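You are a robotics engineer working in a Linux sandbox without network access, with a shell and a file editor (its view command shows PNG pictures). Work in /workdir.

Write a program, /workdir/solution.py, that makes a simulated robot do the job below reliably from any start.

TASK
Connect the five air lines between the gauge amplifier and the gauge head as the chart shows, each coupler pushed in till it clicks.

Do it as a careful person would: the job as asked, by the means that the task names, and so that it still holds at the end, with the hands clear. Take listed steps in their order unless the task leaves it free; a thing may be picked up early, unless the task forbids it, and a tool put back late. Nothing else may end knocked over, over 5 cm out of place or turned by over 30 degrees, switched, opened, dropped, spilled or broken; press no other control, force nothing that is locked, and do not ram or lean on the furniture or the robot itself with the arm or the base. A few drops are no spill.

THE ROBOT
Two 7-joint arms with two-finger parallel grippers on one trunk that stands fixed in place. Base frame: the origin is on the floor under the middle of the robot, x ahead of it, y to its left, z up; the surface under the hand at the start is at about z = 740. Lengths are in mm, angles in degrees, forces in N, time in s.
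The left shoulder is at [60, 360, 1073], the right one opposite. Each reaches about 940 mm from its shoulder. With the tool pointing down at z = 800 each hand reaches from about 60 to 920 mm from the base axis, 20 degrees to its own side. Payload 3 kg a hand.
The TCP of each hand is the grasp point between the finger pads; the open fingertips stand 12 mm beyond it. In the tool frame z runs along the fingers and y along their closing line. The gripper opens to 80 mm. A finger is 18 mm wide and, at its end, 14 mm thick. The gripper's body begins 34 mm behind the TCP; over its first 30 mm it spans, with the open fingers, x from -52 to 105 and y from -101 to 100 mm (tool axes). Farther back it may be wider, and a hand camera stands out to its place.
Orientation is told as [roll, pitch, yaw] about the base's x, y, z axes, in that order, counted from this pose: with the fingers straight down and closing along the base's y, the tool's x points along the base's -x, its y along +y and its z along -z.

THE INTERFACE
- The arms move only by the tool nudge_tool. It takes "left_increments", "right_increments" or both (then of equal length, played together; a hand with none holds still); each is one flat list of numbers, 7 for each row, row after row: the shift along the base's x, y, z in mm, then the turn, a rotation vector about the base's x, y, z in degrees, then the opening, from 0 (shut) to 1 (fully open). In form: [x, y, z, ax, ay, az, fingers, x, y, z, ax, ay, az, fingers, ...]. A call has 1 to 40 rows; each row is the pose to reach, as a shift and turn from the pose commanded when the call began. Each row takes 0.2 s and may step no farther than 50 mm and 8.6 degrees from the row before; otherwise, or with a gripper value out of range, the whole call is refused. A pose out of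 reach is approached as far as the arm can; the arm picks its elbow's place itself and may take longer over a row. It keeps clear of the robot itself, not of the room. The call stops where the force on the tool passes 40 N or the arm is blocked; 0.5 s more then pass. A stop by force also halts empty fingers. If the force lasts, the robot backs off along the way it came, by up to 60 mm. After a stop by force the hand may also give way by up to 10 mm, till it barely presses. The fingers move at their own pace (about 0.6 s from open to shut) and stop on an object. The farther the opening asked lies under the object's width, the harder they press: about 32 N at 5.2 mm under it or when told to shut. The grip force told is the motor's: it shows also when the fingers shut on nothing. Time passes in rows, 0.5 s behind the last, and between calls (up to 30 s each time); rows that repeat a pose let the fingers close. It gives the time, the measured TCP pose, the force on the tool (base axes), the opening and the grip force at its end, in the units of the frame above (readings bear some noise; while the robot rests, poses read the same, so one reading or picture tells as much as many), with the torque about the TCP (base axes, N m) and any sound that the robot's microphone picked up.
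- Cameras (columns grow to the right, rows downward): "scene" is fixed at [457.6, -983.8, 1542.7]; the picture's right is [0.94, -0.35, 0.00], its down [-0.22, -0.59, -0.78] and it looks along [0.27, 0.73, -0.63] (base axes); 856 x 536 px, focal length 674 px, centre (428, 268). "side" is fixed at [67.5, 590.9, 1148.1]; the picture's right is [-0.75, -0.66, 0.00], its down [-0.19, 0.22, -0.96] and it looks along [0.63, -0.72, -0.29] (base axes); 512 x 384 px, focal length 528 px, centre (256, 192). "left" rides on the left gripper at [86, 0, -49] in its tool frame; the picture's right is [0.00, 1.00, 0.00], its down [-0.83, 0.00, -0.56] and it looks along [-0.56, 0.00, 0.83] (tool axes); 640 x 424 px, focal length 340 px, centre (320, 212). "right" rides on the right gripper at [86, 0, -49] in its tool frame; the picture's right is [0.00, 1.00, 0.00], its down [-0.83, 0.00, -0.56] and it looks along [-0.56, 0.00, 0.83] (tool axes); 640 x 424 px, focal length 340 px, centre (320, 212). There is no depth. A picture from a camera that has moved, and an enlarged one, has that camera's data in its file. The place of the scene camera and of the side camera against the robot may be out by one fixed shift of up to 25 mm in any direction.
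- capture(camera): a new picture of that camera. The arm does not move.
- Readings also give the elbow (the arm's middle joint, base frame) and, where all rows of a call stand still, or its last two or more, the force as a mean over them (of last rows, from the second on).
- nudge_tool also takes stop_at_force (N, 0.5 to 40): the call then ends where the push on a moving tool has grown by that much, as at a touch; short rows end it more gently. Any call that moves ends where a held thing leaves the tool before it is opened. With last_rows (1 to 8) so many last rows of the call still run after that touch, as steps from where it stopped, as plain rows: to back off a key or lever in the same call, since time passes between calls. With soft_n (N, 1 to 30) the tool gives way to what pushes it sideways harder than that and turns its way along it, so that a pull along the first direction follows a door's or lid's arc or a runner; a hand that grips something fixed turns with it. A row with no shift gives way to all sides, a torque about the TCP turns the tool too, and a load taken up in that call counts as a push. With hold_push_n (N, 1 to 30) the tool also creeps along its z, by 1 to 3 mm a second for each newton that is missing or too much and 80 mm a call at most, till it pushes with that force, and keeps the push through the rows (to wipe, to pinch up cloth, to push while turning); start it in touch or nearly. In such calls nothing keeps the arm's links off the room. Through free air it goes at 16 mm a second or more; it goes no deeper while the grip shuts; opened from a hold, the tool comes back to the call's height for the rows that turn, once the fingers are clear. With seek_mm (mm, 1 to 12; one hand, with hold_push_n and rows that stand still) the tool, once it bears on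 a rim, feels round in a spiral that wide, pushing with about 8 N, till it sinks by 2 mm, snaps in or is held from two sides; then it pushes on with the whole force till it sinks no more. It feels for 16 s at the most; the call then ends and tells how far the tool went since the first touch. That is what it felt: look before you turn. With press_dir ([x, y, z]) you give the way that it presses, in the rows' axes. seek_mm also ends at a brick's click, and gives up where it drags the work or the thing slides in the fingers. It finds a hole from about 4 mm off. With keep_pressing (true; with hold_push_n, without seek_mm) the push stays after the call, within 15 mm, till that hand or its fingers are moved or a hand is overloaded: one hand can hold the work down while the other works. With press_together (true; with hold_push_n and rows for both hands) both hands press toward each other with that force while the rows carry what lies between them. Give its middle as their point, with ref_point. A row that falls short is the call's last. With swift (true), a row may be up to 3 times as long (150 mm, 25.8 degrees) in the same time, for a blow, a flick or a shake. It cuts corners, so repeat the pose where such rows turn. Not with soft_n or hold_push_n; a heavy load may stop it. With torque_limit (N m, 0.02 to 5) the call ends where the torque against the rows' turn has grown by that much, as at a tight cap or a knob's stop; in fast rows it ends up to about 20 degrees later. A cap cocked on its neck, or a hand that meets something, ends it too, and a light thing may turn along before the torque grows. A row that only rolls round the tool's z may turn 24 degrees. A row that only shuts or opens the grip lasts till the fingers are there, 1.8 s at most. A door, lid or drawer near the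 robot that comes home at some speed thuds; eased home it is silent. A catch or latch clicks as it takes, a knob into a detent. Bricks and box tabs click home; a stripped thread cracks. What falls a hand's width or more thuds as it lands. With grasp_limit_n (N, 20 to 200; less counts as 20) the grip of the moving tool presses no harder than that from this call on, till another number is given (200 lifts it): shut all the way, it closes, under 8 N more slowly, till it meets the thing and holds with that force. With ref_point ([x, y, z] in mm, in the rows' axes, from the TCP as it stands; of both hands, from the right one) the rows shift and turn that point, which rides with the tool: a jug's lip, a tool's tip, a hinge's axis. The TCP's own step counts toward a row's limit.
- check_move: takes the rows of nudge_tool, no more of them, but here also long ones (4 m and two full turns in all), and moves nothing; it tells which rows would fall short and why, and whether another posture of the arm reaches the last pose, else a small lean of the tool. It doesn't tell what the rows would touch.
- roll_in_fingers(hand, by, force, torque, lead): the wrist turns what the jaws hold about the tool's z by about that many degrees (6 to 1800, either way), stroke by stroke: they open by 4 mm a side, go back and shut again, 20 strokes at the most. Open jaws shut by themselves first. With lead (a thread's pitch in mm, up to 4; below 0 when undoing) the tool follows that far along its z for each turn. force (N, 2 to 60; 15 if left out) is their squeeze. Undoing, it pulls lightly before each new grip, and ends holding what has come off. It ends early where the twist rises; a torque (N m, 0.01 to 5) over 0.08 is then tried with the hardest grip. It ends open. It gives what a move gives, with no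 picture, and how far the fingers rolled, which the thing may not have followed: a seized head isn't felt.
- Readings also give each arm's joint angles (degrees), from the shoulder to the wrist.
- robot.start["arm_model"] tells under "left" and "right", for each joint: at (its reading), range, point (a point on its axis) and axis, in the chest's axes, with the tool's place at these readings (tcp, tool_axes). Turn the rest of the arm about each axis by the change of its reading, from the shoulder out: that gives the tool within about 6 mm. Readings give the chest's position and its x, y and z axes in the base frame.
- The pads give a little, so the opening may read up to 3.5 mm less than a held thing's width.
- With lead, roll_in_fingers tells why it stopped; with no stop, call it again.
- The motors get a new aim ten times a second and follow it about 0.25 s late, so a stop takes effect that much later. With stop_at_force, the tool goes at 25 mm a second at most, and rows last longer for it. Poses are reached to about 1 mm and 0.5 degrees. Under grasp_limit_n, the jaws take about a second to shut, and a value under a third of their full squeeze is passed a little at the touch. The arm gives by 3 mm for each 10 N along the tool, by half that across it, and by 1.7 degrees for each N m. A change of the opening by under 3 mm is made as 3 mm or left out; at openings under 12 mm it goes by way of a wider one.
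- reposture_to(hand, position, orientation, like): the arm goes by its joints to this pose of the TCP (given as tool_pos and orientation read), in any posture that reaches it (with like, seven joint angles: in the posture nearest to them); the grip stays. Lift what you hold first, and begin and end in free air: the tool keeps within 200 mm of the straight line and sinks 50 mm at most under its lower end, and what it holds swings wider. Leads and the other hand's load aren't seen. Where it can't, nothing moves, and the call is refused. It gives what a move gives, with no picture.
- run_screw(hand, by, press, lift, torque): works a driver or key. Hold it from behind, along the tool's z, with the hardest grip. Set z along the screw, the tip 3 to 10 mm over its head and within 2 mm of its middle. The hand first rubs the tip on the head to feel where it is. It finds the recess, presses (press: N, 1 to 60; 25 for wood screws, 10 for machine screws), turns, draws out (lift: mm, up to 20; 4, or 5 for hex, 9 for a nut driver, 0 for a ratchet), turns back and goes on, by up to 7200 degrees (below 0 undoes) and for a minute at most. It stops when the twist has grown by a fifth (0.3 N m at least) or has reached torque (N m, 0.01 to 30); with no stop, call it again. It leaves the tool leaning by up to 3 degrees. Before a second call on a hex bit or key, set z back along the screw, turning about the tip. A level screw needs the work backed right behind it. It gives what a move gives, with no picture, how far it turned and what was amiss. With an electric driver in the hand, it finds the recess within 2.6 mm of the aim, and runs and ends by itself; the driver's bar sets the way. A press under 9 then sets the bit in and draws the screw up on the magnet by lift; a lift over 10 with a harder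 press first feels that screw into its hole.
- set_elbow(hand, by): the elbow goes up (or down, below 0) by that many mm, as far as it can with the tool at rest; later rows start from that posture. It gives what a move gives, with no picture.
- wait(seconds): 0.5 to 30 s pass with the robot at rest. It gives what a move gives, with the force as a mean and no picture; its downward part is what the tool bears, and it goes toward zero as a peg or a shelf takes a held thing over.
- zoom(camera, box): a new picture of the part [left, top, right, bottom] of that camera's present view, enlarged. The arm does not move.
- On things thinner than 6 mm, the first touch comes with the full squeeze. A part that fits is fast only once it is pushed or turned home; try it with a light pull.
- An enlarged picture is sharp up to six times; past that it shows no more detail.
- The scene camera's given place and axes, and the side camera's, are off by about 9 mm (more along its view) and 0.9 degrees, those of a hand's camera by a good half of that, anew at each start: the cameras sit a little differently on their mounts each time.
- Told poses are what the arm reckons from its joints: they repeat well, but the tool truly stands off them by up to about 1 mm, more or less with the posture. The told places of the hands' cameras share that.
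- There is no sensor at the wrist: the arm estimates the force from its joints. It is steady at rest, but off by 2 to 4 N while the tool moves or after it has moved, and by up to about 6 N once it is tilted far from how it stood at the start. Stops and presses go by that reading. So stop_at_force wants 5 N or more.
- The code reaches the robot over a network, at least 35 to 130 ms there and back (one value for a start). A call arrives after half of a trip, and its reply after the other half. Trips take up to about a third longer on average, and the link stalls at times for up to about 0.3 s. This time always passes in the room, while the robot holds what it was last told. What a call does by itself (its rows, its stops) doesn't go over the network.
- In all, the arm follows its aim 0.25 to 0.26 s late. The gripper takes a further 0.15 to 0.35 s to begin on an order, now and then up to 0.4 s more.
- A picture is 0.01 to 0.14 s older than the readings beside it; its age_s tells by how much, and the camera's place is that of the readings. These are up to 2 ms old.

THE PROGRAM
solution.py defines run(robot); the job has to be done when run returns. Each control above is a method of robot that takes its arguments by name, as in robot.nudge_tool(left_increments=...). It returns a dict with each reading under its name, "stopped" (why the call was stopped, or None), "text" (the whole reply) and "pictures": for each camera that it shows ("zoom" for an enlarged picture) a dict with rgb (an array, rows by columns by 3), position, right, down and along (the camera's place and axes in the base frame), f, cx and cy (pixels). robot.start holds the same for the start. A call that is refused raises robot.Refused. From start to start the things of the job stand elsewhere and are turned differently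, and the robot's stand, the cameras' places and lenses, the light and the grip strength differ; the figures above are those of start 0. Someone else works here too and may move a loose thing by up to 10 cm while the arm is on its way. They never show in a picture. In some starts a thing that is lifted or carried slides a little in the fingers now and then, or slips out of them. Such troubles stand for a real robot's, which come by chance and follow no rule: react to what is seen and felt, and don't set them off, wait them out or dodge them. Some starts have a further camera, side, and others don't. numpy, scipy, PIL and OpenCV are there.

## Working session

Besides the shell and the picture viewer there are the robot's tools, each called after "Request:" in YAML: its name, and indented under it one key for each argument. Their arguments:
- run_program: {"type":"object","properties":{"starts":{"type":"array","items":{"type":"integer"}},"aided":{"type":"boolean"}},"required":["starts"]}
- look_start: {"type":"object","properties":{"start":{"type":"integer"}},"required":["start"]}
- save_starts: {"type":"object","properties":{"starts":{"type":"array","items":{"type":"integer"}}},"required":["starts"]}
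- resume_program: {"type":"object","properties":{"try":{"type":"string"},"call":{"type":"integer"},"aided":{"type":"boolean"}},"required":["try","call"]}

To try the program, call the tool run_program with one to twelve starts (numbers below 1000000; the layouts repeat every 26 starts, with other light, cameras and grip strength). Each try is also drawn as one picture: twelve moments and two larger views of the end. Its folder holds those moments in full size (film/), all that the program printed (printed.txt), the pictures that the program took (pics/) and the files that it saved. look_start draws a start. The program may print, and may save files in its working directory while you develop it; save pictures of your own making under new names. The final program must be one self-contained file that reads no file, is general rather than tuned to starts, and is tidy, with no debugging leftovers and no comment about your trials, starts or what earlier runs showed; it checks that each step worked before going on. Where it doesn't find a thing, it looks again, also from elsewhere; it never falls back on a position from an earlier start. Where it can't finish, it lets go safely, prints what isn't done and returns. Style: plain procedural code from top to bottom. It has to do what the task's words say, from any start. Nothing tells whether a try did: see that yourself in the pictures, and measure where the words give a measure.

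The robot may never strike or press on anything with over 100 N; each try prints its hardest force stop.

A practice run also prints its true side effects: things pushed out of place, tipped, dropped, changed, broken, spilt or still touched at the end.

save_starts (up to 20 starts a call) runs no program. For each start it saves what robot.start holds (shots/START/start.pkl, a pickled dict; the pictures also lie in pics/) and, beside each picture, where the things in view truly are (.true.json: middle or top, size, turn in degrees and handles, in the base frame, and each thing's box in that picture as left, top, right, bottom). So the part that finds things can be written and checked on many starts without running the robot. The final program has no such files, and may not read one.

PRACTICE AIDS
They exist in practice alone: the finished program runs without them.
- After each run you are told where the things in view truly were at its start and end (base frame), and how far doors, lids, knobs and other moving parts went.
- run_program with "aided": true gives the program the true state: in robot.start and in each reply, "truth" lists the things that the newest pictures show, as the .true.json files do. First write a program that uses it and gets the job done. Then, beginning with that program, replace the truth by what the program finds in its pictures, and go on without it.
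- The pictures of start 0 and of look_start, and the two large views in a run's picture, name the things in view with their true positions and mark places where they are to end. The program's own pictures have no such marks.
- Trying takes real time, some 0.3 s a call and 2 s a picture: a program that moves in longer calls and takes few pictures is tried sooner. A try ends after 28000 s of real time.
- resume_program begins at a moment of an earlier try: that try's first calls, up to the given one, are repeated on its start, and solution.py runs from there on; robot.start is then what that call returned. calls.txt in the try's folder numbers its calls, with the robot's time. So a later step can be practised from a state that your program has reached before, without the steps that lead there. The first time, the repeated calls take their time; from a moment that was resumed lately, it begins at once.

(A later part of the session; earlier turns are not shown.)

```bash
cd /workdir; cat src/p1_core.py
```

```text
"""Connects five air lines between a gauge amplifier and a gauge head as a chart shows.

Lengths are in mm, angles in degrees and forces in N; places are in the base frame.
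"""
from collections import Counter
from functools import lru_cache
from itertools import product
from types import SimpleNamespace as Record

import cv2
import numpy as np
from scipy.optimize import least_squares, linear_sum_assignment
from scipy.spatial import cKDTree
from scipy.spatial.transform import Rotation

HANDS = ("left", "right")
SIDE = {"left": 1, "right": -1}
UP = np.array([0.0, 0.0, 1.0])
TABLE = 740.0
CAMERA_PLACE = np.array([86.0, 0.0, -49.0])
CAMERA_SIGHT = np.array([-0.562, 0.0, 0.827])
EASY_POSTURE = [6, -6, 4, 111, 2, 83, 9]
FINGERTIPS = np.array([[6.1, -39.9, 12.0], [6.1, 39.9, 12.0]])

PORT_PITCH = 44.0
PORT_HEIGHT = 28.0
BOX_WIDTH = 230.0
BOX_HEIGHT = 60.0
# Each box's blocks: from and to how far behind its face, half their width, their height.
BOX_BLOCKS = {"amplifier": [(0, 150, 115, 60), (105, 150, 115, 160)],
              "gauge head": [(0, 170, 115, 60), (110, 162, 26, 112)]}
RING_OUTER, RING_INNER = 10.2, 4.35

CHART_ROW = 43.6
CORNERS = np.array([[-1, -1], [1, -1], [1, 1], [-1, 1]])

# The sleeves' colours as log_colours gives them, less the table's.
COLOURS = {"blue": (-0.58, 0.67, 0.03), "red": (0.77, 0.11, -0.19), "yellow": (-0.05, -0.7, 0.22),
           "green": (-0.87, -0.28, -0.2), "white": (-0.18, 0.17, 0.62)}
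LYING_HEIGHT = TABLE + 7.5
LINE_SPAN = 555.0
SEATED = 12.0
SLEEVE_GRIP = -11.5


# ---------------------------------------------------------------- geometry

def changed(record, **fields):
    return Record(**{**vars(record), **fields})


def heading(yaw):
    return np.array([np.cos(np.radians(yaw)), np.sin(np.radians(yaw)), 0.0])


def bearing(vector):
    return np.degrees(np.arctan2(vector[1], vector[0]))


def wrap(angle):
    return (angle + 180) % 360 - 180


def unit(vector):
    return vector / np.linalg.norm(vector)


def turn(vector):
    return Rotation.from_rotvec(vector, degrees=True).as_matrix()


def tool_axes(roll=0.0, pitch=0.0, yaw=0.0):
    """The tool's axes, as columns, for an orientation as the robot tells it."""
    return Rotation.from_euler("xyz", [roll, pitch, yaw], degrees=True).as_matrix() @ np.diag([-1.0, 1.0, -1.0])


def circle(count):
    angles = np.linspace(0, 2 * np.pi, count, endpoint=False)
    return np.stack([np.cos(angles), np.sin(angles)], 1)


def port_place(box, index):
    """The mouth of a port; they are counted from 0 at the left."""
    return box.face + (2 - index) * PORT_PITCH * (heading(box.yaw + 90) + box.slope * UP)


def frame(yaw):
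    """Level axes, as columns: along a heading, to its left and up."""
    return turn(yaw * UP)


def blocks_of(box):
    """Solid blocks (origin, axes, lowest corner, highest corner) that make up a box."""
    foot = box.face - PORT_HEIGHT * UP
    return [(foot, frame(box.yaw), np.array([near, -half, -10.0]), np.array([far, half, height]))
            for near, far, half, height in BOX_BLOCKS[box.name]]


def clearance(points, blocks):
    """How near each set of points comes to the blocks; below zero if it reaches into one."""
    nearest = np.full(points.shape[:-2], np.inf)
    for origin, axes, low, high in blocks:
        local = (points - origin) @ axes
        nearest = np.minimum(nearest, np.maximum(low - local, local - high).max(-1).min(-1))
    return nearest


# ---------------------------------------------------------------- pictures

def make_view(picture, mount):
    """A picture with its camera's pose, corrected by the mount's shift and turn."""
    told = np.array([picture["right"], picture["down"], picture["along"]], float)
    return Record(picture=picture, rgb=picture["rgb"], focal=picture["f"],
                  middle=np.array([picture["cx"], picture["cy"]]) - 0.5,
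                  eye=np.array(picture["position"], float) + mount[:3] @ told, axes=turn(-mount[3:]) @ told)


def project(view, points):
    local = (points - view.eye) @ view.axes.T
    return view.middle + view.focal * local[..., :2] / np.maximum(local[..., 2:], 1.0)


def sample(view, image, points, border=cv2.BORDER_CONSTANT):
    """The image's values where the points appear; unless told otherwise, zero outside the picture."""
    pixels = project(view, points).astype(np.float32)
    rows = pixels.reshape(-1, pixels.shape[-2], 2)
    return cv2.remap(image, rows, None, cv2.INTER_LINEAR, None, border).reshape(pixels.shape[:-1] + image.shape[2:])


def grid(origin, down, right, downs, rights):
    """Points of a plane, laid out like the pixels of an image."""
    return origin + np.asarray(downs)[:, None, None] * down + np.asarray(rights)[None, :, None] * right


def log_colours(rgb):
    """Red and blue against green, and the brightness, all as logarithms."""
    red, green, blue = np.moveaxis(np.log(rgb.astype(np.float32) + 8), -1, 0)
    return np.stack([red - green, blue - green, (red + green + blue) / 3], -1)


def grey(view):
    return cv2.GaussianBlur(view.rgb.astype(np.float32).mean(2), (0, 0), 0.6)


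def peak(image):
    """The row and column of an image's highest point, finer than a pixel."""
    row, column = np.unravel_index(np.argmax(image), image.shape)
    place = []
    for line, at in ((image[:, column], row), (image[row], column)):
        before, top, after = np.pad(line, 1, "reflect")[at:at + 3]
        place.append(at + 0.5 * (after - before) / max(2 * top - before - after, 1e-9))
    return np.array(place)


# ---------------------------------------------------------------- the two boxes

def brassiness(rgb):
    smooth = cv2.GaussianBlur(rgb.astype(np.float32), (0, 0), 0.7)
    return (smooth[..., 0] + smooth[..., 1] - 2 * smooth[..., 2]) / (smooth.sum(2) + 90)


def find_port_rows(view):
    """Rough poses of the boxes whose five brass rings show in a picture, the clearest first."""
    brass = brassiness(view.rgb)
    brightness = view.rgb.astype(np.float32).sum(2)
    step = 2.0
    places = grid(np.array([0, 0, TABLE + PORT_HEIGHT]), heading(0), heading(90),
                  np.arange(560, 960, step), np.arange(-560, 560, step))
    spokes = circle(12) @ np.array([heading(90), UP])
    on = np.array([sample(view, brass, places + 7.3 * spoke) for spoke in spokes])
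    off = np.array([sample(view, brass, places + 13.5 * spoke) for spoke in spokes])
    around = np.mean([sample(view, brightness, places + 7.3 * spoke) for spoke in spokes], 0)
    holed = sample(view, brightness, places) < 0.9 * around
    rings = np.clip(np.sort(on - off, 0)[4], 0, 0.12) * holed
    rings = cv2.GaussianBlur(cv2.dilate(rings, np.ones((3, 3))), (0, 0), 1.0)
    rows = [(yaw, pitch) for yaw in np.arange(-45, 46, 1.5) for pitch in PORT_PITCH + np.arange(-3, 4, 1.5)]
    best, which = np.zeros_like(rings), np.zeros(rings.shape, int)
    for number, (yaw, pitch) in enumerate(rows):
        shifts = np.outer(np.arange(-2, 3), pitch / step * heading(yaw + 90)[:2])
        five = np.array([cv2.warpAffine(rings, np.array([[1, 0, y], [0, 1, x]]), rings.shape[::-1]) for x, y in shifts])
        vote = (five.mean(0) + five.min(0)) / 2
        which[vote > best] = number
        best = np.maximum(best, vote)
    found = []
    while best.max() > 0.085 and len(found) < 2:
        at = np.unravel_index(np.argmax(best), best.shape)
        box = Record(face=places[at], yaw=rows[which[at]][0], slope=0.0, score=best[at])
        between = np.array([port_place(box, index + 0.5) for index in range(4)])
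        dark = np.median(sample(view, brightness, between)) < 0.75 * around[at]
        box.name = "gauge head" if dark else "amplifier"
        found.append(box)
        best[np.linalg.norm(places - box.face, axis=2) < 200] = 0
    return found


def measure_ring(view, brass, place, yaw, reach):
    """Where the ring expected within reach of a place shows in the picture, or None."""
    step = 0.4
    across = heading(yaw + 90)
    half = np.arange(-32, 33) * step
    radius = np.hypot(*np.meshgrid(half, half))
    pattern = sum(sign * (radius - edge) * np.exp(-0.5 * ((radius - edge) / 0.8) ** 2) / radius.clip(1)
                  for sign, edge in ((-1.0, RING_OUTER), (0.6, RING_INNER)))
    spare = int(reach / step)
    span = np.arange(-32 - spare, 33 + spare) * step
    patch = sample(view, brass, grid(place, UP, across, span, span))
    match = cv2.matchTemplate(patch, (pattern - pattern.mean()).astype(np.float32), cv2.TM_CCORR)
    up, left = (peak(match) - spare) * step
    centre = place + up * UP + left * across
    spokes = circle(24) @ np.array([across, UP])
    hole, inner, rim, outside = sample(view, brass, centre + np.array([2.0, 6.0, 8.8, 11.6])[:, None, None] * spokes)
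    whole = np.mean((rim - outside > 0.04) & (inner - hole > 0.025))
    pixel = project(view, centre)
    inside = np.all(pixel > 12) and np.all(pixel < np.array(view.rgb.shape[1::-1]) - 12)
    return pixel if whole > 0.6 and inside and max(abs(up), abs(left)) < reach - step else None


def measure_rings(view, box, reach, indices=range(5)):
    """Sightings (picture, port, pixel) of a box's open ports."""
    glossy = box.name == "gauge head"
    brass = view.rgb[..., :2].astype(np.float32).sum(2) / 500 if glossy else brassiness(view.rgb)
    pixels = [(index, measure_ring(view, brass, port_place(box, index), box.yaw, reach)) for index in indices]
    return [(view.picture, index, pixel) for index, pixel in pixels if pixel is not None]


def tool_view(picture, mount):
    """A hand camera's picture with the camera's pose in the tool's axes."""
    right = np.array([0.0, 1.0, 0.0])
    return make_view({**picture, "position": CAMERA_PLACE, "right": right, "down": np.cross(CAMERA_SIGHT, right),
                      "along": CAMERA_SIGHT}, mount)


def find_fingertips(picture):
    """The pixels of the fully open fingers' inner corners, in a picture with the table behind them."""
    view = tool_view(picture, np.zeros(6))
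    step, spare, pixels = 0.2, 70, []
    span = np.arange(-spare, spare + 60) * step
    for corner in FINGERTIPS:
        ways = np.array([[-1.0, 0, 0], [0, np.sign(corner[1]), 0]])
        darker_ahead, darker_outward = np.gradient(-sample(view, np.sqrt(grey(view)), grid(corner, *ways, span, span)))
        end = cv2.blur(darker_ahead, (35, 1), anchor=(0, 0))[:2 * spare, 5:2 * spare + 5]
        pad = cv2.blur(darker_outward, (1, 45), anchor=(0, 0))[5:2 * spare + 5, :2 * spare]
        pixels.append(project(view, corner + (peak(end.clip(0) * pad.clip(0)) - spare) * step @ ways))
    return np.array(pixels)


def fit_box(box, sightings, mount, fingertips):
    """The box's pose and the camera's mount that explain the fingertips and rings seen from several sides."""
    def pose(x):
        return changed(box, face=x[:3], yaw=x[3], slope=x[4])

    def misses(x):
        out = [[(x[2] - TABLE - PORT_HEIGHT) / 6, (x[3] - box.yaw) / 6, x[4] / 0.03], x[5:] / [4, 4, 8, 0.6, 0.6, 0.6],
               (project(tool_view(sightings[0][0], x[5:]), FINGERTIPS) - fingertips).ravel() / 0.4]
        for picture, index, pixel in sightings:
            view, place = make_view(picture, x[5:]), port_place(pose(x), index)
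            out.append((project(view, place) - pixel) * np.linalg.norm(place - view.eye) / view.focal / 0.3)
        return np.concatenate(out)

    fit = least_squares(misses, np.r_[box.face, box.yaw, box.slope, mount], loss="soft_l1", x_scale="jac")
    return pose(fit.x), fit.x[5:], 0.3 * np.sqrt(np.mean(np.square(fit.fun[9:])))


def top_strip(view, box, first, last, spare, step):
    """The box's top, from the label of one port to that of another, with a spare border around it."""
    left, right = (first - 2.45) * PORT_PITCH - spare, (last - 1.55) * PORT_PITCH + spare
    places = grid(box.face + (BOX_HEIGHT - PORT_HEIGHT) * UP, heading(box.yaw), heading(box.yaw - 90),
                  np.arange(2 - spare, 35 + spare, step), np.arange(left, right, step))
    return sample(view, grey(view), places)


def follow_box(view, box, first=0, last=4):
    """Where a box stands now, told by the labels on its top; None if they don't show."""
    for spare, step, turns in ((140, 2.0, np.arange(-30, 31, 3)), (8, 1.0, np.arange(-3, 3.1, 0.5))):
        known = top_strip(box.portrait, box.portrait.box, first, last, 0, step)
        matches = [cv2.matchTemplate(top_strip(view, changed(box, yaw=box.yaw + by), first, last, spare, step),
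                                     known, cv2.TM_CCOEFF_NORMED) for by in turns]
        best = np.argmax([match.max() for match in matches])
        back, right = peak(matches[best]) * step - spare
        yaw = box.yaw + turns[best]
        box = changed(box, yaw=yaw, face=box.face + back * heading(yaw) + right * heading(yaw - 90))
    return box if matches[best].max() > 0.7 else None
```

```bash
cd /workdir; cat src/p2_chart.py src/p3_coupler.py
```

```text
# ---------------------------------------------------------------- the chart

def read_labels(box):
    """Small pictures, dark on light, of the labels over a box's five ports."""
    view, box = box.portrait, box.portrait.box
    back, right = heading(box.yaw), heading(box.yaw - 90)
    ink = grey(view) * (-1 if box.name == "gauge head" else 1)
    return [sample(view, ink, grid(port_place(box, index) + 18.5 * back + (BOX_HEIGHT - PORT_HEIGHT) * UP,
                                   -back, right, np.arange(-14, 14.1, 0.5), np.arange(-9, 9.1, 0.5)))
            for index in range(5)]


def find_bars(view):
    """The corners of the coloured bars on a sheet of paper, from the top bar down."""
    rgb = cv2.GaussianBlur(view.rgb.astype(np.float32), (0, 0), 0.7)
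    palest = rgb.min(2)
    paper = (palest > 0.72 * np.percentile(palest, 96)) & (palest > 0.7 * rgb.max(2))
    count, patches, stats, _ = cv2.connectedComponentsWithStats((~paper).astype(np.uint8), connectivity=4)
    level = view.axes[:2] @ np.cross(view.axes[2], UP)
    bars = []
    for number in range(1, count):
        area = stats[number, cv2.CC_STAT_AREA]
        if not 400 < area < 15000:
            continue
        pixels = np.argwhere(patches == number)[:, ::-1].astype(np.float32)
        _, sides, angle = cv2.minAreaRect(pixels)
        if area > 0.6 * sides[0] * sides[1] and 5 * min(sides) < max(sides) < 16 * min(sides):
            right = heading(angle if sides[0] > sides[1] else angle + 90)[:2]
            right *= np.sign(right @ level)
            outward = CORNERS @ np.array([right, [-right[1], right[0]]])
            bars.append(pixels[np.argmax(pixels @ outward.T, 0)] + outward / 2)
    return sorted(bars, key=lambda corners: corners.mean(0) @ [-level[1], level[0]])


def match_glyphs(view, centres, down, right, labels):
    """For each glyph on the chart the port that bears it, and how well they match, the worst first."""
    scale, image = 35 / 24, grey(view)
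    glyphs = [sample(view, image, grid(centre, down, right, scale * np.arange(-17, 17.1, 0.5),
                                       scale * np.arange(-12, 12.1, 0.5))) for centre in centres]
    alike = np.array([[cv2.matchTemplate(glyph, label, cv2.TM_CCOEFF_NORMED).max() for label in labels]
                      for glyph in glyphs])
    rows, ports = linear_sum_assignment(-alike)
    return ports, np.sort(alike[rows, ports] * (alike.argmax(1) == ports))


def read_chart(view, boxes):
    """The chart's place and, for each colour, its port on either box; None if it can't be read."""
    bars = find_bars(view)
    if len(bars) != 4:
        return None
    lens = np.array([[view.focal, 0, view.middle[0]], [0, view.focal, view.middle[1]], [0, 0, 1]])
    labels = {name: read_labels(box) for name, box in boxes.items()}
    readings = []
    for white_row in range(5):
        model = np.array([[118 * x, 12.8 * y + CHART_ROW * row, 0] for row in range(5) if row != white_row
                          for x, y in CORNERS])
        _, spin, shift = cv2.solvePnP(model, np.concatenate(bars), lens, None, flags=cv2.SOLVEPNP_SQPNP)
        right, down, _ = cv2.Rodrigues(spin)[0].T @ view.axes
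        rows = view.eye + shift.ravel() @ view.axes + np.outer(np.arange(5), CHART_ROW * down)
        numbers, number_matches = match_glyphs(view, rows - 147 * right, down, right, labels["amplifier"])
        letters, letter_matches = match_glyphs(view, rows + 147 * right, down, right, labels["gauge head"])
        if min(number_matches[1], letter_matches[1]) < 0.8:
            continue
        ends = rows[:, None] + np.r_[-108:-70:4, 72:110:4][:, None] * right
        tints = np.median(sample(view, log_colours(view.rgb), ends), 1)
        tints += COLOURS["white"] - tints[white_row]
        colours = linear_sum_assignment(np.linalg.norm((tints[:, None] - list(COLOURS.values()))[..., :2], axis=2))[1]
        ports = {list(COLOURS)[colour]: {"amplifier": int(number), "gauge head": int(letter)}
                 for colour, number, letter in zip(colours, numbers, letters)}
        block = rows[0], np.stack([right, down, np.cross(right, down)], 1), [-212, -100, -3], [212, 210, 60]
        readings.append(Record(ports=ports, block=block, score=number_matches.sum() + letter_matches.sum()))
    return max(readings, key=lambda reading: reading.score, default=None)


# ---------------------------------------------------------------- couplers and hoses
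# A coupler's own axes are: toward its tip, to its left, up. From its middle, the nipple
# reaches from 12 to 25, the hex from 2 to 12, the sleeve from -18 to 2, the boot from -25 to -18.

def open_table(view, boxes):
    """The pixels in which neither a box nor the hand's own fingers hide the table."""
    visible = np.ones(view.rgb.shape[:2], np.uint8)
    visible[int(view.middle[1] + 0.29 * view.focal):] = 0
    for box in boxes.values():
        for origin, axes, low, high in blocks_of(box):
            corners = origin + np.array(list(product(*zip(np.maximum(low, [0, -999, 0]), high)))) @ axes.T
            cv2.fillConvexPoly(visible, cv2.convexHull(project(view, corners).clip(-9999, 9999).astype(np.int32)), 0)
    return visible


def find_colours(view, boxes):
    """Adds to a view its colours against the table's, and each line colour's share in each pixel."""
    colours = log_colours(cv2.GaussianBlur(view.rgb, (0, 0), 0.7))
    view.open = open_table(view, boxes)
    places = grid(TABLE * UP, heading(0), heading(90), np.arange(440, 800, 6), view.eye[1] + np.arange(-220, 220, 6))
    seen = sample(view, view.open, places) > 0
    view.colours = colours - np.median(sample(view, colours, places)[seen] if seen.any() else colours[0], 0)
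    view.shares = {}
    for name, colour in COLOURS.items():
        weights = np.float32([1, 1, 1 if name == "white" else 0.4])
        wanted, shown = np.float32(colour) * weights, view.colours * weights
        along = shown @ wanted / (wanted @ wanted)
        aside = np.linalg.norm(shown - along[..., None] * wanted, axis=2) / np.linalg.norm(wanted)
        view.shares[name] = np.clip(along - aside, 0, 1)
    return view


def coupler_likeness(view, colour, centres, axes):
    """How much the picture looks like a coupler of a colour at each pose, up to about 1."""
    def part(image, alongs, sides, height):
        own = np.array([[along, side, height] for along in alongs for side in sides])
        return sample(view, image, centres[:, None] + own @ axes.transpose(0, 2, 1))

    share = view.shares[colour]
    sleeve = part(share, (-15, -10, -5, -1), (-4.5, 0, 4.5), 4).mean(1)
    flanks = part(share, (-21, -14, -8, -2), (-12, 12), 0).mean(1)
    boot = part(view.colours, (-23, -21), (-1.5, 1.5), 2).mean(1)
    brass = part(view.colours, (5, 9), (-4, 0, 4), 4).mean(1) + part(view.colours, (15, 19, 23), (0,), 1).mean(1)
    dark = np.clip(-boot[:, 2] / 0.7 + np.minimum(boot[:, 1], 0), 0, 1.2)
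    golden = np.clip((-brass[:, 1] - abs(brass[:, 0])) / 0.5, 0, 1.2)
    hose = part(share, (-29, -33), (0,), 0).mean(1)
    return (sleeve - 0.6 * flanks) * (0.5 * dark + 0.3 * golden + 0.2 * hose)


def find_couplers(view, colour):
    """The couplers of a colour that lie on the table in a picture."""
    step = 2.0
    places = grid(LYING_HEIGHT * UP, heading(0), heading(90), np.arange(380, 960, step), np.arange(-760, 760, step))
    share = sample(view, view.shares[colour] * view.open, places)
    blobs = cv2.GaussianBlur(share, (0, 0), 4.5 / step) - cv2.GaussianBlur(share, (0, 0), 15 / step)
    tops = np.argwhere((blobs == cv2.dilate(blobs, np.ones((9, 9)))) & (blobs > 0.24))
    trials = np.array(list(product(np.arange(0, 360, 7.5), np.arange(2, 13, 1.5), np.arange(-4.5, 5, 1.5))))
    axes = frame(trials[:, :1])
    shifts = axes[:, :, 0] * trials[:, 1:2] + axes[:, :, 1] * trials[:, 2:]
    found = []
    for row, column in sorted(tops, key=lambda at: -blobs[tuple(at)])[:25]:
        likeness = coupler_likeness(view, colour, places[row, column] + shifts, axes)
        best = likeness.argmax()
        found.append(Record(colour=colour, centre=places[row, column] + shifts[best], axes=axes[best],
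                            likeness=likeness[best]))
    return [one for one in found if one.likeness > 0.42]


def distinct(couplers):
    """The clearest of the sightings that lie at one place, and of those two for each colour."""
    kept = []
    for one in sorted(couplers, key=lambda one: -one.likeness):
        alike = [other for other in kept if other.colour == one.colour]
        if len(alike) < 2 and all(np.linalg.norm(one.centre - other.centre) > (14, 30)[other.colour == one.colour]
                                  for other in kept):
            kept.append(one)
    return kept


def outline(coupler, eye, in_hand):
    """The coupler's edges that show from an eye: points in its own axes, with a way across each edge."""
    sight = unit(eye - coupler.centre) @ coupler.axes
    tipward = np.array([1.0, 0.0, 0.0])
    side = unit(np.cross(tipward, sight))
    top = np.cross(side, tipward)

    def flank(first, last, sign):
        along, radius = np.linspace(first, last, 6).T
        return np.outer(along, tipward) + sign * np.outer(radius, side), np.tile(side, (6, 1))

    def arc(along, radius, first, last):
        angles = np.radians(np.linspace(first, last, 6))[:, None]
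        spokes = np.cos(angles) * top + np.sin(angles) * side
        across = np.cross(np.cross(spokes, tipward), sight)
        return along * tipward + radius * spokes, across / np.linalg.norm(across, axis=1, keepdims=True)

    edges = []
    for sign in (-1, 1):
        edges += [arc(2, 7.5, 5 * sign, 45 * sign), flank((-24, 3.45), (-20, 4.45), sign),
                  arc(-18, 4.9 if sight[0] < 0.1 else 7.0, 5 * sign, 40 * sign)]
        if in_hand:
            edges += [arc(-18, 4.9, 45 * sign, 70 * sign), arc(-18, 4.9, 75 * sign, 100 * sign),
                      arc(-25, 1.95, 5 * sign, 55 * sign), arc(-18, 6.5, 10 * sign, 90 * sign)]
        else:
            edges += [flank((-16, 7.5), (-9, 7.5), sign), flank((-7, 7.5), (1, 7.5), sign),
                      flank((3, 7.7), (11, 7.7), sign), flank((14, 3.0), (23, 3.0), sign)]
    return np.array(edges).transpose(1, 0, 2, 3)


def fit_coupler(coupler, views, spread, in_hand=False):
    """The pose near a guess whose outline best meets the pictures' edges.

    The spread tells how far the guess may be out: along its three axes, in tilt and in yaw.
    """
    def poses(trials):
        turns = turn(np.insert(trials[:, 3:], 0, 0, axis=1))
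        return coupler.centre + trials[:, :3] @ coupler.axes.T, coupler.axes @ turns

    random = np.random.default_rng(0)
    mean, scatter = np.zeros(5), np.diag(np.square(spread))
    for width in (0.8, 0.4, 0.2) if in_hand else (1.4, 0.6):
        images = [cv2.GaussianBlur(log_colours(view.rgb), (0, 0),
                                   0.7 * width * view.focal / np.linalg.norm(coupler.centre - view.eye))
                  for view in views]
        for _ in range(8):
            trials = random.multivariate_normal(mean, scatter, 300)
            centres, axes = poses(trials)
            contrast = 0
            for view, image in zip(views, images):
                points, across = outline(coupler, view.eye, in_hand)
                one, other = (sample(view, image, centres[:, None] + own.reshape(-1, 3) @ axes.transpose(0, 2, 1),
                                     cv2.BORDER_REPLICATE)
                              for own in (points + width * across, points - width * across))
                steps = (one - other).reshape(len(trials), *points.shape).mean(2)
                contrast += np.sqrt(np.linalg.norm(steps, axis=2) + 0.05).mean(1) / len(views)
            elite = trials[np.argsort(0.003 * np.square(trials / spread).sum(1) - contrast)[:30]]
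            mean, scatter = elite.mean(0), np.cov(elite.T) + 0.3 * scatter
    centres, axes = poses(mean[None])
    return changed(coupler, centre=centres[0], axes=axes[0], contrast=contrast.max())


def find_hoses(view):
    """For each colour, the places on the table where a hose or a sleeve shows."""
    step = 1.5
    places = grid((TABLE + 3) * UP, heading(0), heading(90), np.arange(420, 900, step), np.arange(-660, 660, step))
    seen = sample(view, cv2.erode(view.open, np.ones((5, 5))), places) > 0
    hoses = {}
    for colour, share in view.shares.items():
        ridges = cv2.morphologyEx(sample(view, share, places), cv2.MORPH_TOPHAT, np.ones((13, 13)))
        hoses[colour] = places[seen & (ridges > 0.3)]
    return hoses
```

```bash
cd /workdir; cat src/p4_motion.py src/p5_survey.py
```

```text
# ---------------------------------------------------------------- moving and looking

def hand_pose(job, hand):
    return np.array(job.reading[hand + "_tool_pos"], float), tool_axes(*job.reading[hand + "_orientation"])


def hand_force(job, hand):
    return np.array(job.reading[hand + "_contact_force"], float)


def rotation_between(start, end):
    return Rotation.from_matrix(end @ start.T).as_rotvec(degrees=True)


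def rows_through(start, poses, step):
    """Shifts and turns, counted from the start pose, that lead through the poses."""
    rows, (place, axes) = [], start
    for next_place, next_axes in poses:
        swing = rotation_between(axes, next_axes)
        count = int(np.ceil(max(np.linalg.norm(next_place - place) / step, np.linalg.norm(swing) / min(8, step), 0.1)))
        for part in np.arange(1, count + 1) / count:
            rows.append(np.r_[place + part * (next_place - place) - start[0],
                              rotation_between(start[1], turn(part * swing) @ axes)])
        place, axes = next_place, next_axes
    return rows


def play(job, rows, **options):
    """Plays rows of shift and turn for one or both hands. False if the robot stopped them."""
    count = max(map(len, rows.values()))
    increments = {}
    for hand, own in rows.items():
        padded = list(own) + [own[-1]] * (count - len(own))
        increments[hand + "_increments"] = [float(x) for row in padded for x in (*row, job.opening[hand] / 80)]
    job.reading = job.robot.nudge_tool(**increments, **options)
    job.snaps += "snap" in job.reading["text"]
    return not job.reading["stopped"]


def move_hands(job, paths, step=45.0, rest=1, **options):
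    """Moves each hand through its poses. False if the robot stopped on the way."""
    rows = {hand: rows_through(hand_pose(job, hand), poses, step) for hand, poses in paths.items()}
    count = max(map(len, rows.values())) + rest
    rows = {hand: own + [own[-1]] * (count - len(own)) for hand, own in rows.items()}
    for first in range(0, count, 40):
        part = {}
        for hand, own in rows.items():
            base = own[first - 1] if first else np.zeros(6)
            part[hand] = [np.r_[row[:3] - base[:3], rotation_between(turn(base[3:]), turn(row[3:]))]
                          for row in own[first:first + 40]]
        if not play(job, part, **options):
            return False
    return True


def move(job, hand, *poses, **options):
    return move_hands(job, {hand: poses}, **options)


def set_opening(job, hand, opening):
    job.opening[hand] = opening
    play(job, {hand: [np.zeros(6)] * 4})
    return job.reading[hand + "_width"]


def look(job, hand):
    return make_view(job.robot.capture(camera=hand)["pictures"][hand], job.mount[hand])


def look_closer(job, hand, view, place, size):
    """An enlarged picture of what lies within a size of a place that the view shows."""
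    height, width = view.rgb.shape[:2]
    half = np.clip(view.focal * size / np.linalg.norm(place - view.eye), 40, height / 2) * np.array([1.5, 1.0])
    middle = np.clip(project(view, place), half, np.array([width, height]) - half)
    box = [int(round(x)) for x in (*(middle - half), *(middle + half))]
    return make_view(job.robot.zoom(camera=hand, box=box)["pictures"]["zoom"], job.mount[hand])


def viewpoint(target, axes, distance):
    """The hand's pose from which its camera looks at a target."""
    return target - axes @ (CAMERA_PLACE + distance * CAMERA_SIGHT), axes


def lookout(hand):
    return np.array([550.0, 270.0 * SIDE[hand], 1160.0]), tool_axes(pitch=8)


def parking(hand):
    return np.array([500.0, 450.0 * SIDE[hand], 1120.0]), tool_axes(pitch=8)


def rise(job, hand, height):
    """The pose straight above the hand's, at least at a height."""
    place, axes = hand_pose(job, hand)
    return place + max(height - place[2], 0) * UP, axes


def unwind(job, hand):
    """Brings an arm whose shoulder has wound itself up back to an easy posture."""
    if abs(job.reading[hand + "_joint angles"][0]) > 35:
        job.reading = job.robot.reposture_to(hand=hand, position=job.reading[hand + "_tool_pos"],
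                                             orientation=job.reading[hand + "_orientation"], like=EASY_POSTURE)


def in_reach(hand, place, axes):
    """Whether the arm is long enough for a pose, and its wrist turns far enough."""
    flange = place - 200 * axes[:, 2] - [60, 360 * SIDE[hand], 1073]
    wrist = flange - 88 * unit(flange - (flange @ axes[:, 2]) * axes[:, 2])
    yaw = wrap(bearing(axes[:, 1]) - 90) * SIDE[hand]
    return np.linalg.norm(wrist) < 707 and -150 < yaw < 128 + bearing(flange) * SIDE[hand]


# ---------------------------------------------------------------- getting to know the bench

def find_boxes(job):
    """Rough poses of both boxes, by name; looks from further places till both are seen."""
    found = {}
    for ahead, aside, height in ((570, 185, 1010), (570, 330, 1030), (480, 185, 1060), (640, 200, 1040)):
        move_hands(job, {hand: [(np.array([ahead, aside * SIDE[hand], height]), tool_axes(pitch=-12))]
                         for hand in HANDS})
        rows = [box for hand in HANDS for box in find_port_rows(look(job, hand))]
        found.update({box.name: box for box in sorted(rows, key=lambda box: box.score)})
        if len(found) == 2:
            return found
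    raise Unfinished("the amplifier and the gauge head were not both found")


def side_of(job, name):
    """The hand on whose side of the pair a box stands."""
    return "left" if job.boxes[name].face[1] == max(box.face[1] for box in job.boxes.values()) else "right"


def other_hand(hand):
    return HANDS[hand == "left"]


def measure_box(job, name):
    """Looks at a box's rings from four sides, which also tells how that camera sits on its mount."""
    hand, box, mount = side_of(job, name), job.boxes[name], job.mount[side_of(job, name)]
    sightings = []
    for pitch, yaw in ((-22, 0), (-12, 32), (-12, -32), (0, 0)):
        move_hands(job, {hand: [viewpoint(box.face, tool_axes(0, pitch, box.yaw + yaw), 210)],
                         other_hand(hand): [parking(other_hand(hand))]}, rest=2)
        view = look(job, hand)
        if not sightings:
            box = next((row for row in find_port_rows(view) if row.name == name), box)
        sightings += measure_rings(view, box, 10)
        if sightings:
            box, mount, miss = fit_box(box, sightings, mount, job.fingertips[hand])
    move(job, hand, lookout(hand))
    if len(sightings) < 10 or miss > 0.5:
        return False
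    portrait = changed(make_view(view.picture, mount), box=box)
    job.boxes[name], job.mount[hand] = changed(box, portrait=portrait), mount
    return True


def measure_boxes(job):
    move_hands(job, {hand: [(np.array([560, 300 * SIDE[hand], 1020]), tool_axes(pitch=32))] for hand in HANDS})
    job.fingertips = {hand: find_fingertips(look(job, hand).picture) for hand in HANDS}
    for _ in range(3):
        job.boxes = find_boxes(job)
        if all(measure_box(job, name) for name in job.boxes):
            return
    raise Unfinished("the ports could not be measured")


def find_chart(job):
    for hand, ahead, aside, height, pitch, yaw in (
            ("right", 640, 400, 1080, -27, 15), ("right", 680, 520, 1080, -30, -5), ("right", 600, 300, 1120, -32, 10),
            ("left", 640, 400, 1080, -27, 15), ("left", 620, 150, 1120, -32, -10), ("right", 620, 150, 1120, -32, -10)):
        move(job, hand, (np.array([ahead, aside * SIDE[hand], height]), tool_axes(0, pitch, yaw * SIDE[hand])))
        chart = read_chart(look(job, hand), job.boxes)
        move(job, hand, lookout(hand))
        if chart:
            return chart
    raise Unfinished("the chart could not be read")


def seated_coupler(job, colour, name, depth=SEATED):
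    """A coupler as it sits in its port, with its middle that far before the box's face."""
    box = job.boxes[name]
    port = port_place(box, job.chart.ports[colour][name])
    return Record(colour=colour, centre=port - depth * heading(box.yaw), axes=frame(box.yaw))


def survey(job, shift=(0, 0, 0)):
    """Looks over the bench with both hands: the boxes, the loose couplers and the hoses."""
    job.opening = {hand: 20 for hand in HANDS}
    move_hands(job, {hand: [rise(job, hand, 920), (lookout(hand)[0] + shift * np.array([1, SIDE[hand], 1]),
                                                   lookout(hand)[1])] for hand in HANDS}, rest=2)
    for hand in HANDS:
        unwind(job, hand)
    views = {hand: look(job, hand) for hand in HANDS}
    for name, box in job.boxes.items():
        now = follow_box(views[side_of(job, name)], box)
        if now and (np.linalg.norm(now.face - box.face) > 8 or abs(now.yaw - box.yaw) > 2.5):
            job.boxes[name] = now
    views = [find_colours(view, job.boxes) for view in views.values()]
    plugged = [seated_coupler(job, *end) for end in job.plugged]
    found = [one for view in views for colour in COLOURS for one in find_couplers(view, colour)
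             if all(np.linalg.norm(project(view, one.centre) - project(view, other.centre)) > 24
                    for other in plugged if other.colour == colour)]
    hoses = [find_hoses(view) for view in views]
    job.couplers = distinct(found)
    job.hoses = {colour: np.concatenate([own[colour][own[colour][:, 1] * SIDE[hand] > -20]
                                         for hand, own in zip(HANDS, hoses)]) for colour in COLOURS}
    return views
```

```bash
cd /workdir; cat src/p6_grasp.py
```

```text
# ---------------------------------------------------------------- taking hold

@lru_cache
def hand_points(opening):
    """Points on the fingers, the gripper's body and its camera, in the tool's axes."""
    def lattice(xs, ys, zs):
        return [(x, sign * y, z) for x, y, z, sign in product(xs, ys, zs, (-1, 1))]

    pad = opening / 2
    return np.array(lattice((-9, 0, 9), (pad, pad + 7, pad + 14), (12,)) + lattice((-10, 10), (pad + 17,), (0,))
                    + lattice((-11, 11), (pad + 23,), (-20,)) + lattice((-20, 20), np.arange(10, 101, 10), (-34,))
                    + lattice((-32, 32), (30, 65, 100), (-50, -100)) + lattice((-52,), (20,), (-55,))
                    + lattice((70, 88, 105), (6, 18), (-36,)), float)


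def solid_blocks(job):
    return [block for box in job.boxes.values() for block in blocks_of(box)] + [job.chart.block]


def coupler_blocks(job, taken):
    """Blocks for all couplers but the one that is being taken."""
    couplers = job.couplers + [seated_coupler(job, *end) for end in job.plugged]
    return [(one.centre, one.axes, [-24, -6, -8], [23, 6, 5]) for one in couplers
            if one.colour != taken.colour or np.linalg.norm(one.centre - taken.centre) > 25]


def handles_of(coupler, hose):
    """Where a line's end can be gripped: (part, place, axes, drawback), the best first."""
    handles = [(part, coupler.centre + along * coupler.axes[:, 0], coupler.axes, drawback)
               for part, along, drawback in (("sleeve", SLEEVE_GRIP, 0), ("hex", 0, 20), ("hex", 10, 25),
                                             ("sleeve's end", -18, 22))]
    distances = np.linalg.norm(hose - coupler.centre, axis=1)
    for distance in range(42, 260, 14):
        ring = hose[(abs(distances - distance) < 1.5) & ((hose - coupler.centre) @ coupler.axes[:, 0] < 0)]
        if len(ring):
            nearest = ring[np.argmin(np.linalg.norm(ring - handles[-1][1], axis=1))]
            near = hose[np.linalg.norm(hose - nearest, axis=1) < 12]
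            way = np.linalg.eigh(np.cov(near.T, bias=True))[1][:, -1]
            if len(near) > 10 and np.linalg.norm(nearest - handles[-1][1]) < 60:
                way *= np.sign(way @ (handles[-1][1] - nearest))
                handles.append(("hose", near.mean(0) - UP, frame(bearing(way)), 40 + distance / 4))
    return handles


def plan_grasp(job, coupler, hoses, hands, posture=None, flips=(0, 1)):
    """The best grip on a line's end that keeps the hand off everything else, or None.

    A grip is proper if the coupler can be plugged in with it, in the posture given.
    """
    solids, others = solid_blocks(job), coupler_blocks(job, coupler)
    foreign = np.concatenate([points for colour, points in hoses.items() if colour != coupler.colour])
    pitches = (0, -8, 12, 20) + ((posture.pitch,) if posture else ())
    best = None
    for part, place, axes, drawback in handles_of(coupler, hoses[coupler.colour]):
        if best and best.cost <= drawback:
            continue
        along, aside, _ = abs((foreign - place) @ axes).T
        across = np.sum((along < 12) & (aside < 6)) > 3 and place[2] < LYING_HEIGHT + 2
        for opening, roll, pitch, flip, hand in product((16,) if part == "hose" else (26, 21),
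                                                        (0, 6, -6, 11, -11, 16, -16, 21, -21), pitches, flips, hands):
            beside = np.sum((along < 12) & (aside < opening / 2 + 16)) > 3
            rolled = axes @ turn([roll, 0, 0])
            tool = rolled @ tool_axes(0, pitch, 180 * flip)
            points = hand_points(opening) @ tool.T
            height = max(6.5, (TABLE + (4.6 if beside else 0.8) - place[2] - points[:, 2].min()) / rolled[2, 2])
            proper = bool(posture) and height < 9 and (part, hand, roll, pitch, flip) == (
                "sleeve", posture.hand, 0, posture.pitch, 0)
            cost = (drawback + 50 * across + 12 * (not proper) + abs(roll) + abs(pitch) / 8 + 8 * flip
                    + 3 * (opening == 21) + 2 * (height - 6.5) + 5 * (hand != hands[0]))
            if height > (11.4 if part == "hose" else 13.5) or (best and best.cost <= cost):
                continue
            tcp = place + height * rolled[:, 2]
            if in_reach(hand, tcp, tool) and clearance(tcp + points, solids) > 4 and clearance(tcp + points, others) > 3:
                best = Record(hand=hand, pose=(tcp, tool), opening=opening, part=part, place=place, proper=proper,
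                              cost=cost)
    return best


def look_down(job, hand, coupler, grasp):
    """A picture from straight above the place that the hand is to grip."""
    axes = tool_axes(0, 22, bearing(grasp.pose[1][:, 1]) - 90)
    above = (grasp.place + coupler.centre) / 2 * [1, 1, 0] + (TABLE + 250) * UP - axes @ CAMERA_PLACE
    while not in_reach(hand, above, axes) and np.linalg.norm(above - lookout(hand)[0]) > 30:
        above = above + 20 * unit(lookout(hand)[0] - above)
    job.opening[hand] = grasp.opening
    move_hands(job, {hand: [rise(job, hand, 900), (above, axes)], other_hand(hand): [parking(other_hand(hand))]}, rest=2)
    return find_colours(look(job, hand), job.boxes)


def pick_up(job, coupler, grasp, **choices):
    """Grips a line's end. Returns the grasp, with the coupler as it was seen last, or None."""
    hand = grasp.hand
    views = [look_down(job, hand, coupler, grasp)]
    near = [one for one in find_couplers(views[0], coupler.colour) if np.linalg.norm(one.centre - coupler.centre) < 25]
    if near:
        coupler = fit_coupler(max(near, key=lambda one: one.likeness), views, [2, 2, 0.5, 1, 6])
    elif grasp.part != "hose":
        return None
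    hoses = find_hoses(views[0])
    grasp = plan_grasp(job, coupler, hoses, [hand], **choices)
    if not grasp:
        return None
    job.opening[hand] = grasp.opening
    tcp, tool = grasp.pose
    if not move(job, hand, (tcp + 110 * UP, tool), (tcp + 35 * UP, tool), rest=2):
        return None
    if grasp.part != "hose":
        views.append(find_colours(look(job, hand), job.boxes))
        coupler = fit_coupler(coupler, views, [1.5, 1.5, 3, 4, 3])
        if coupler_likeness(views[1], coupler.colour, coupler.centre[None], coupler.axes[None])[0] < 0.1:
            return None
        grasp = plan_grasp(job, coupler, hoses, [hand], **choices)
        if not grasp:
            return None
        job.opening[hand] = grasp.opening
        tcp, tool = grasp.pose
    move(job, hand, (tcp + 22 * UP, tool))
    move(job, hand, (tcp, tool), step=4, stop_at_force=10)
    width = set_opening(job, hand, 0) if hand_pose(job, hand)[0][2] < tcp[2] + 4 else 0
    if not (1.2 < width < 6 if grasp.part == "hose" else 5 < width < 22):
        let_go(job, hand, grasp.opening)
        return None
    return changed(grasp, coupler=coupler, pose=hand_pose(job, hand), width=width)


def holding(job, grasp):
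    return job.reading[grasp.hand + "_width"] > 0.45 * grasp.width


def carried(grasp, thing, centre, axes):
    """The hand's pose that brings a thing, as it lay when the hand stood at the grasp's pose, to a new pose."""
    swing = axes @ thing.axes.T
    return centre + swing @ (grasp.pose[0] - thing.centre), swing @ grasp.pose[1]


def held_coupler(job, grasp):
    """The coupler where it is now if it has not slid in the fingers."""
    place, axes = hand_pose(job, grasp.hand)
    swing = axes @ grasp.pose[1].T
    return changed(grasp.coupler, centre=place + swing @ (grasp.coupler.centre - grasp.pose[0]),
                   axes=swing @ grasp.coupler.axes)


def let_go(job, hand, opening):
    set_opening(job, hand, opening)
    place, axes = hand_pose(job, hand)
    move(job, hand, (place + 30 * UP, axes), step=15, rest=0)


def anchor_of(job, coupler):
    """Where the other end of a coupler's line is, and whether it is plugged in."""
    for colour, name in job.plugged:
        if colour == coupler.colour:
            return seated_coupler(job, colour, name, 90).centre, True
    others = [one.centre for one in job.couplers if one.colour == coupler.colour]
    other = max(others, key=lambda centre: np.linalg.norm(centre - coupler.centre), default=coupler.centre)
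    if np.linalg.norm(other - coupler.centre) < 30:
        other = coupler.centre - LINE_SPAN * coupler.axes[:, 0]
    return other, False


def free_spot(job, grasp, posture):
    """An open place on the table to which the held end can be brought, to be taken anew in a posture."""
    coupler = grasp.coupler
    anchor, fast = anchor_of(job, coupler)
    clutter = [points for colour, points in job.hoses.items() if colour != coupler.colour]
    clutter = cKDTree(np.concatenate(clutter + [[block[0] + along * block[1][:, 0] for along in (-20, 0, 25)]
                                                for block in coupler_blocks(job, coupler)] + [[np.zeros(3)]]))
    solids, spots = solid_blocks(job), []
    for x, y in product(np.arange(475, 720, 12), np.arange(-540, 541, 15)):
        centre = np.array([x, y, LYING_HEIGHT])
        span = np.linalg.norm(centre - anchor)
        yaw = np.clip(abs(bearing(centre - anchor)), 70, 100) * np.sign(y - anchor[1])
        if span > (460 if fast else LINE_SPAN + 150) or abs(wrap(yaw - bearing(coupler.axes[:, 0]))) > 150:
            continue
        room = clutter.query(centre + np.outer((-20, -10, 10), heading(yaw)))[0].min()
        cost = (np.linalg.norm(centre - coupler.centre) / 4 + 5 * max(48 - room, 0) + 3 * max(500 - x, 0) / 4
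                + abs(span - (435 if fast else LINE_SPAN - 10)) / 3)
        spots.append((cost, Record(centre=centre, axes=frame(yaw))))
    for _, spot in sorted(spots, key=lambda entry: entry[0]):
        tcp, tool = spot.centre + spot.axes @ [SLEEVE_GRIP, 0, 6.5], spot.axes @ tool_axes(pitch=posture.pitch)
        now = carried(grasp, changed(coupler, axes=frame(bearing(coupler.axes[:, 0]))), spot.centre, spot.axes)
        if (clearance(tcp + hand_points(26) @ tool.T, solids) > 25 and in_reach(posture.hand, tcp, tool)
                and in_reach(grasp.hand, *now) and clearance(now[0] + hand_points(26) @ now[1].T, solids) > 10):
            return now
    return None


def lay_down(job, grasp, posture):
    """Puts the held end down in the open and lets go of it."""
    hand = grasp.hand
    place, axes = hand_pose(job, hand)
    tcp, tool = free_spot(job, grasp, posture) or grasp.pose
    height = 10 if grasp.part == "hose" else 30
    away = unit((tcp - place) * [1, 1, 0] + 0.01)
    move(job, hand, (place + max(tcp[2] + height - place[2], 0) * UP + 10 * away, axes), (tcp + height * UP, tool),
         step=25)
    move(job, hand, (tcp + 10 * UP, tool), rest=0)
    move(job, hand, (tcp + UP, tool), step=4, stop_at_force=10)
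    let_go(job, hand, grasp.opening)
```

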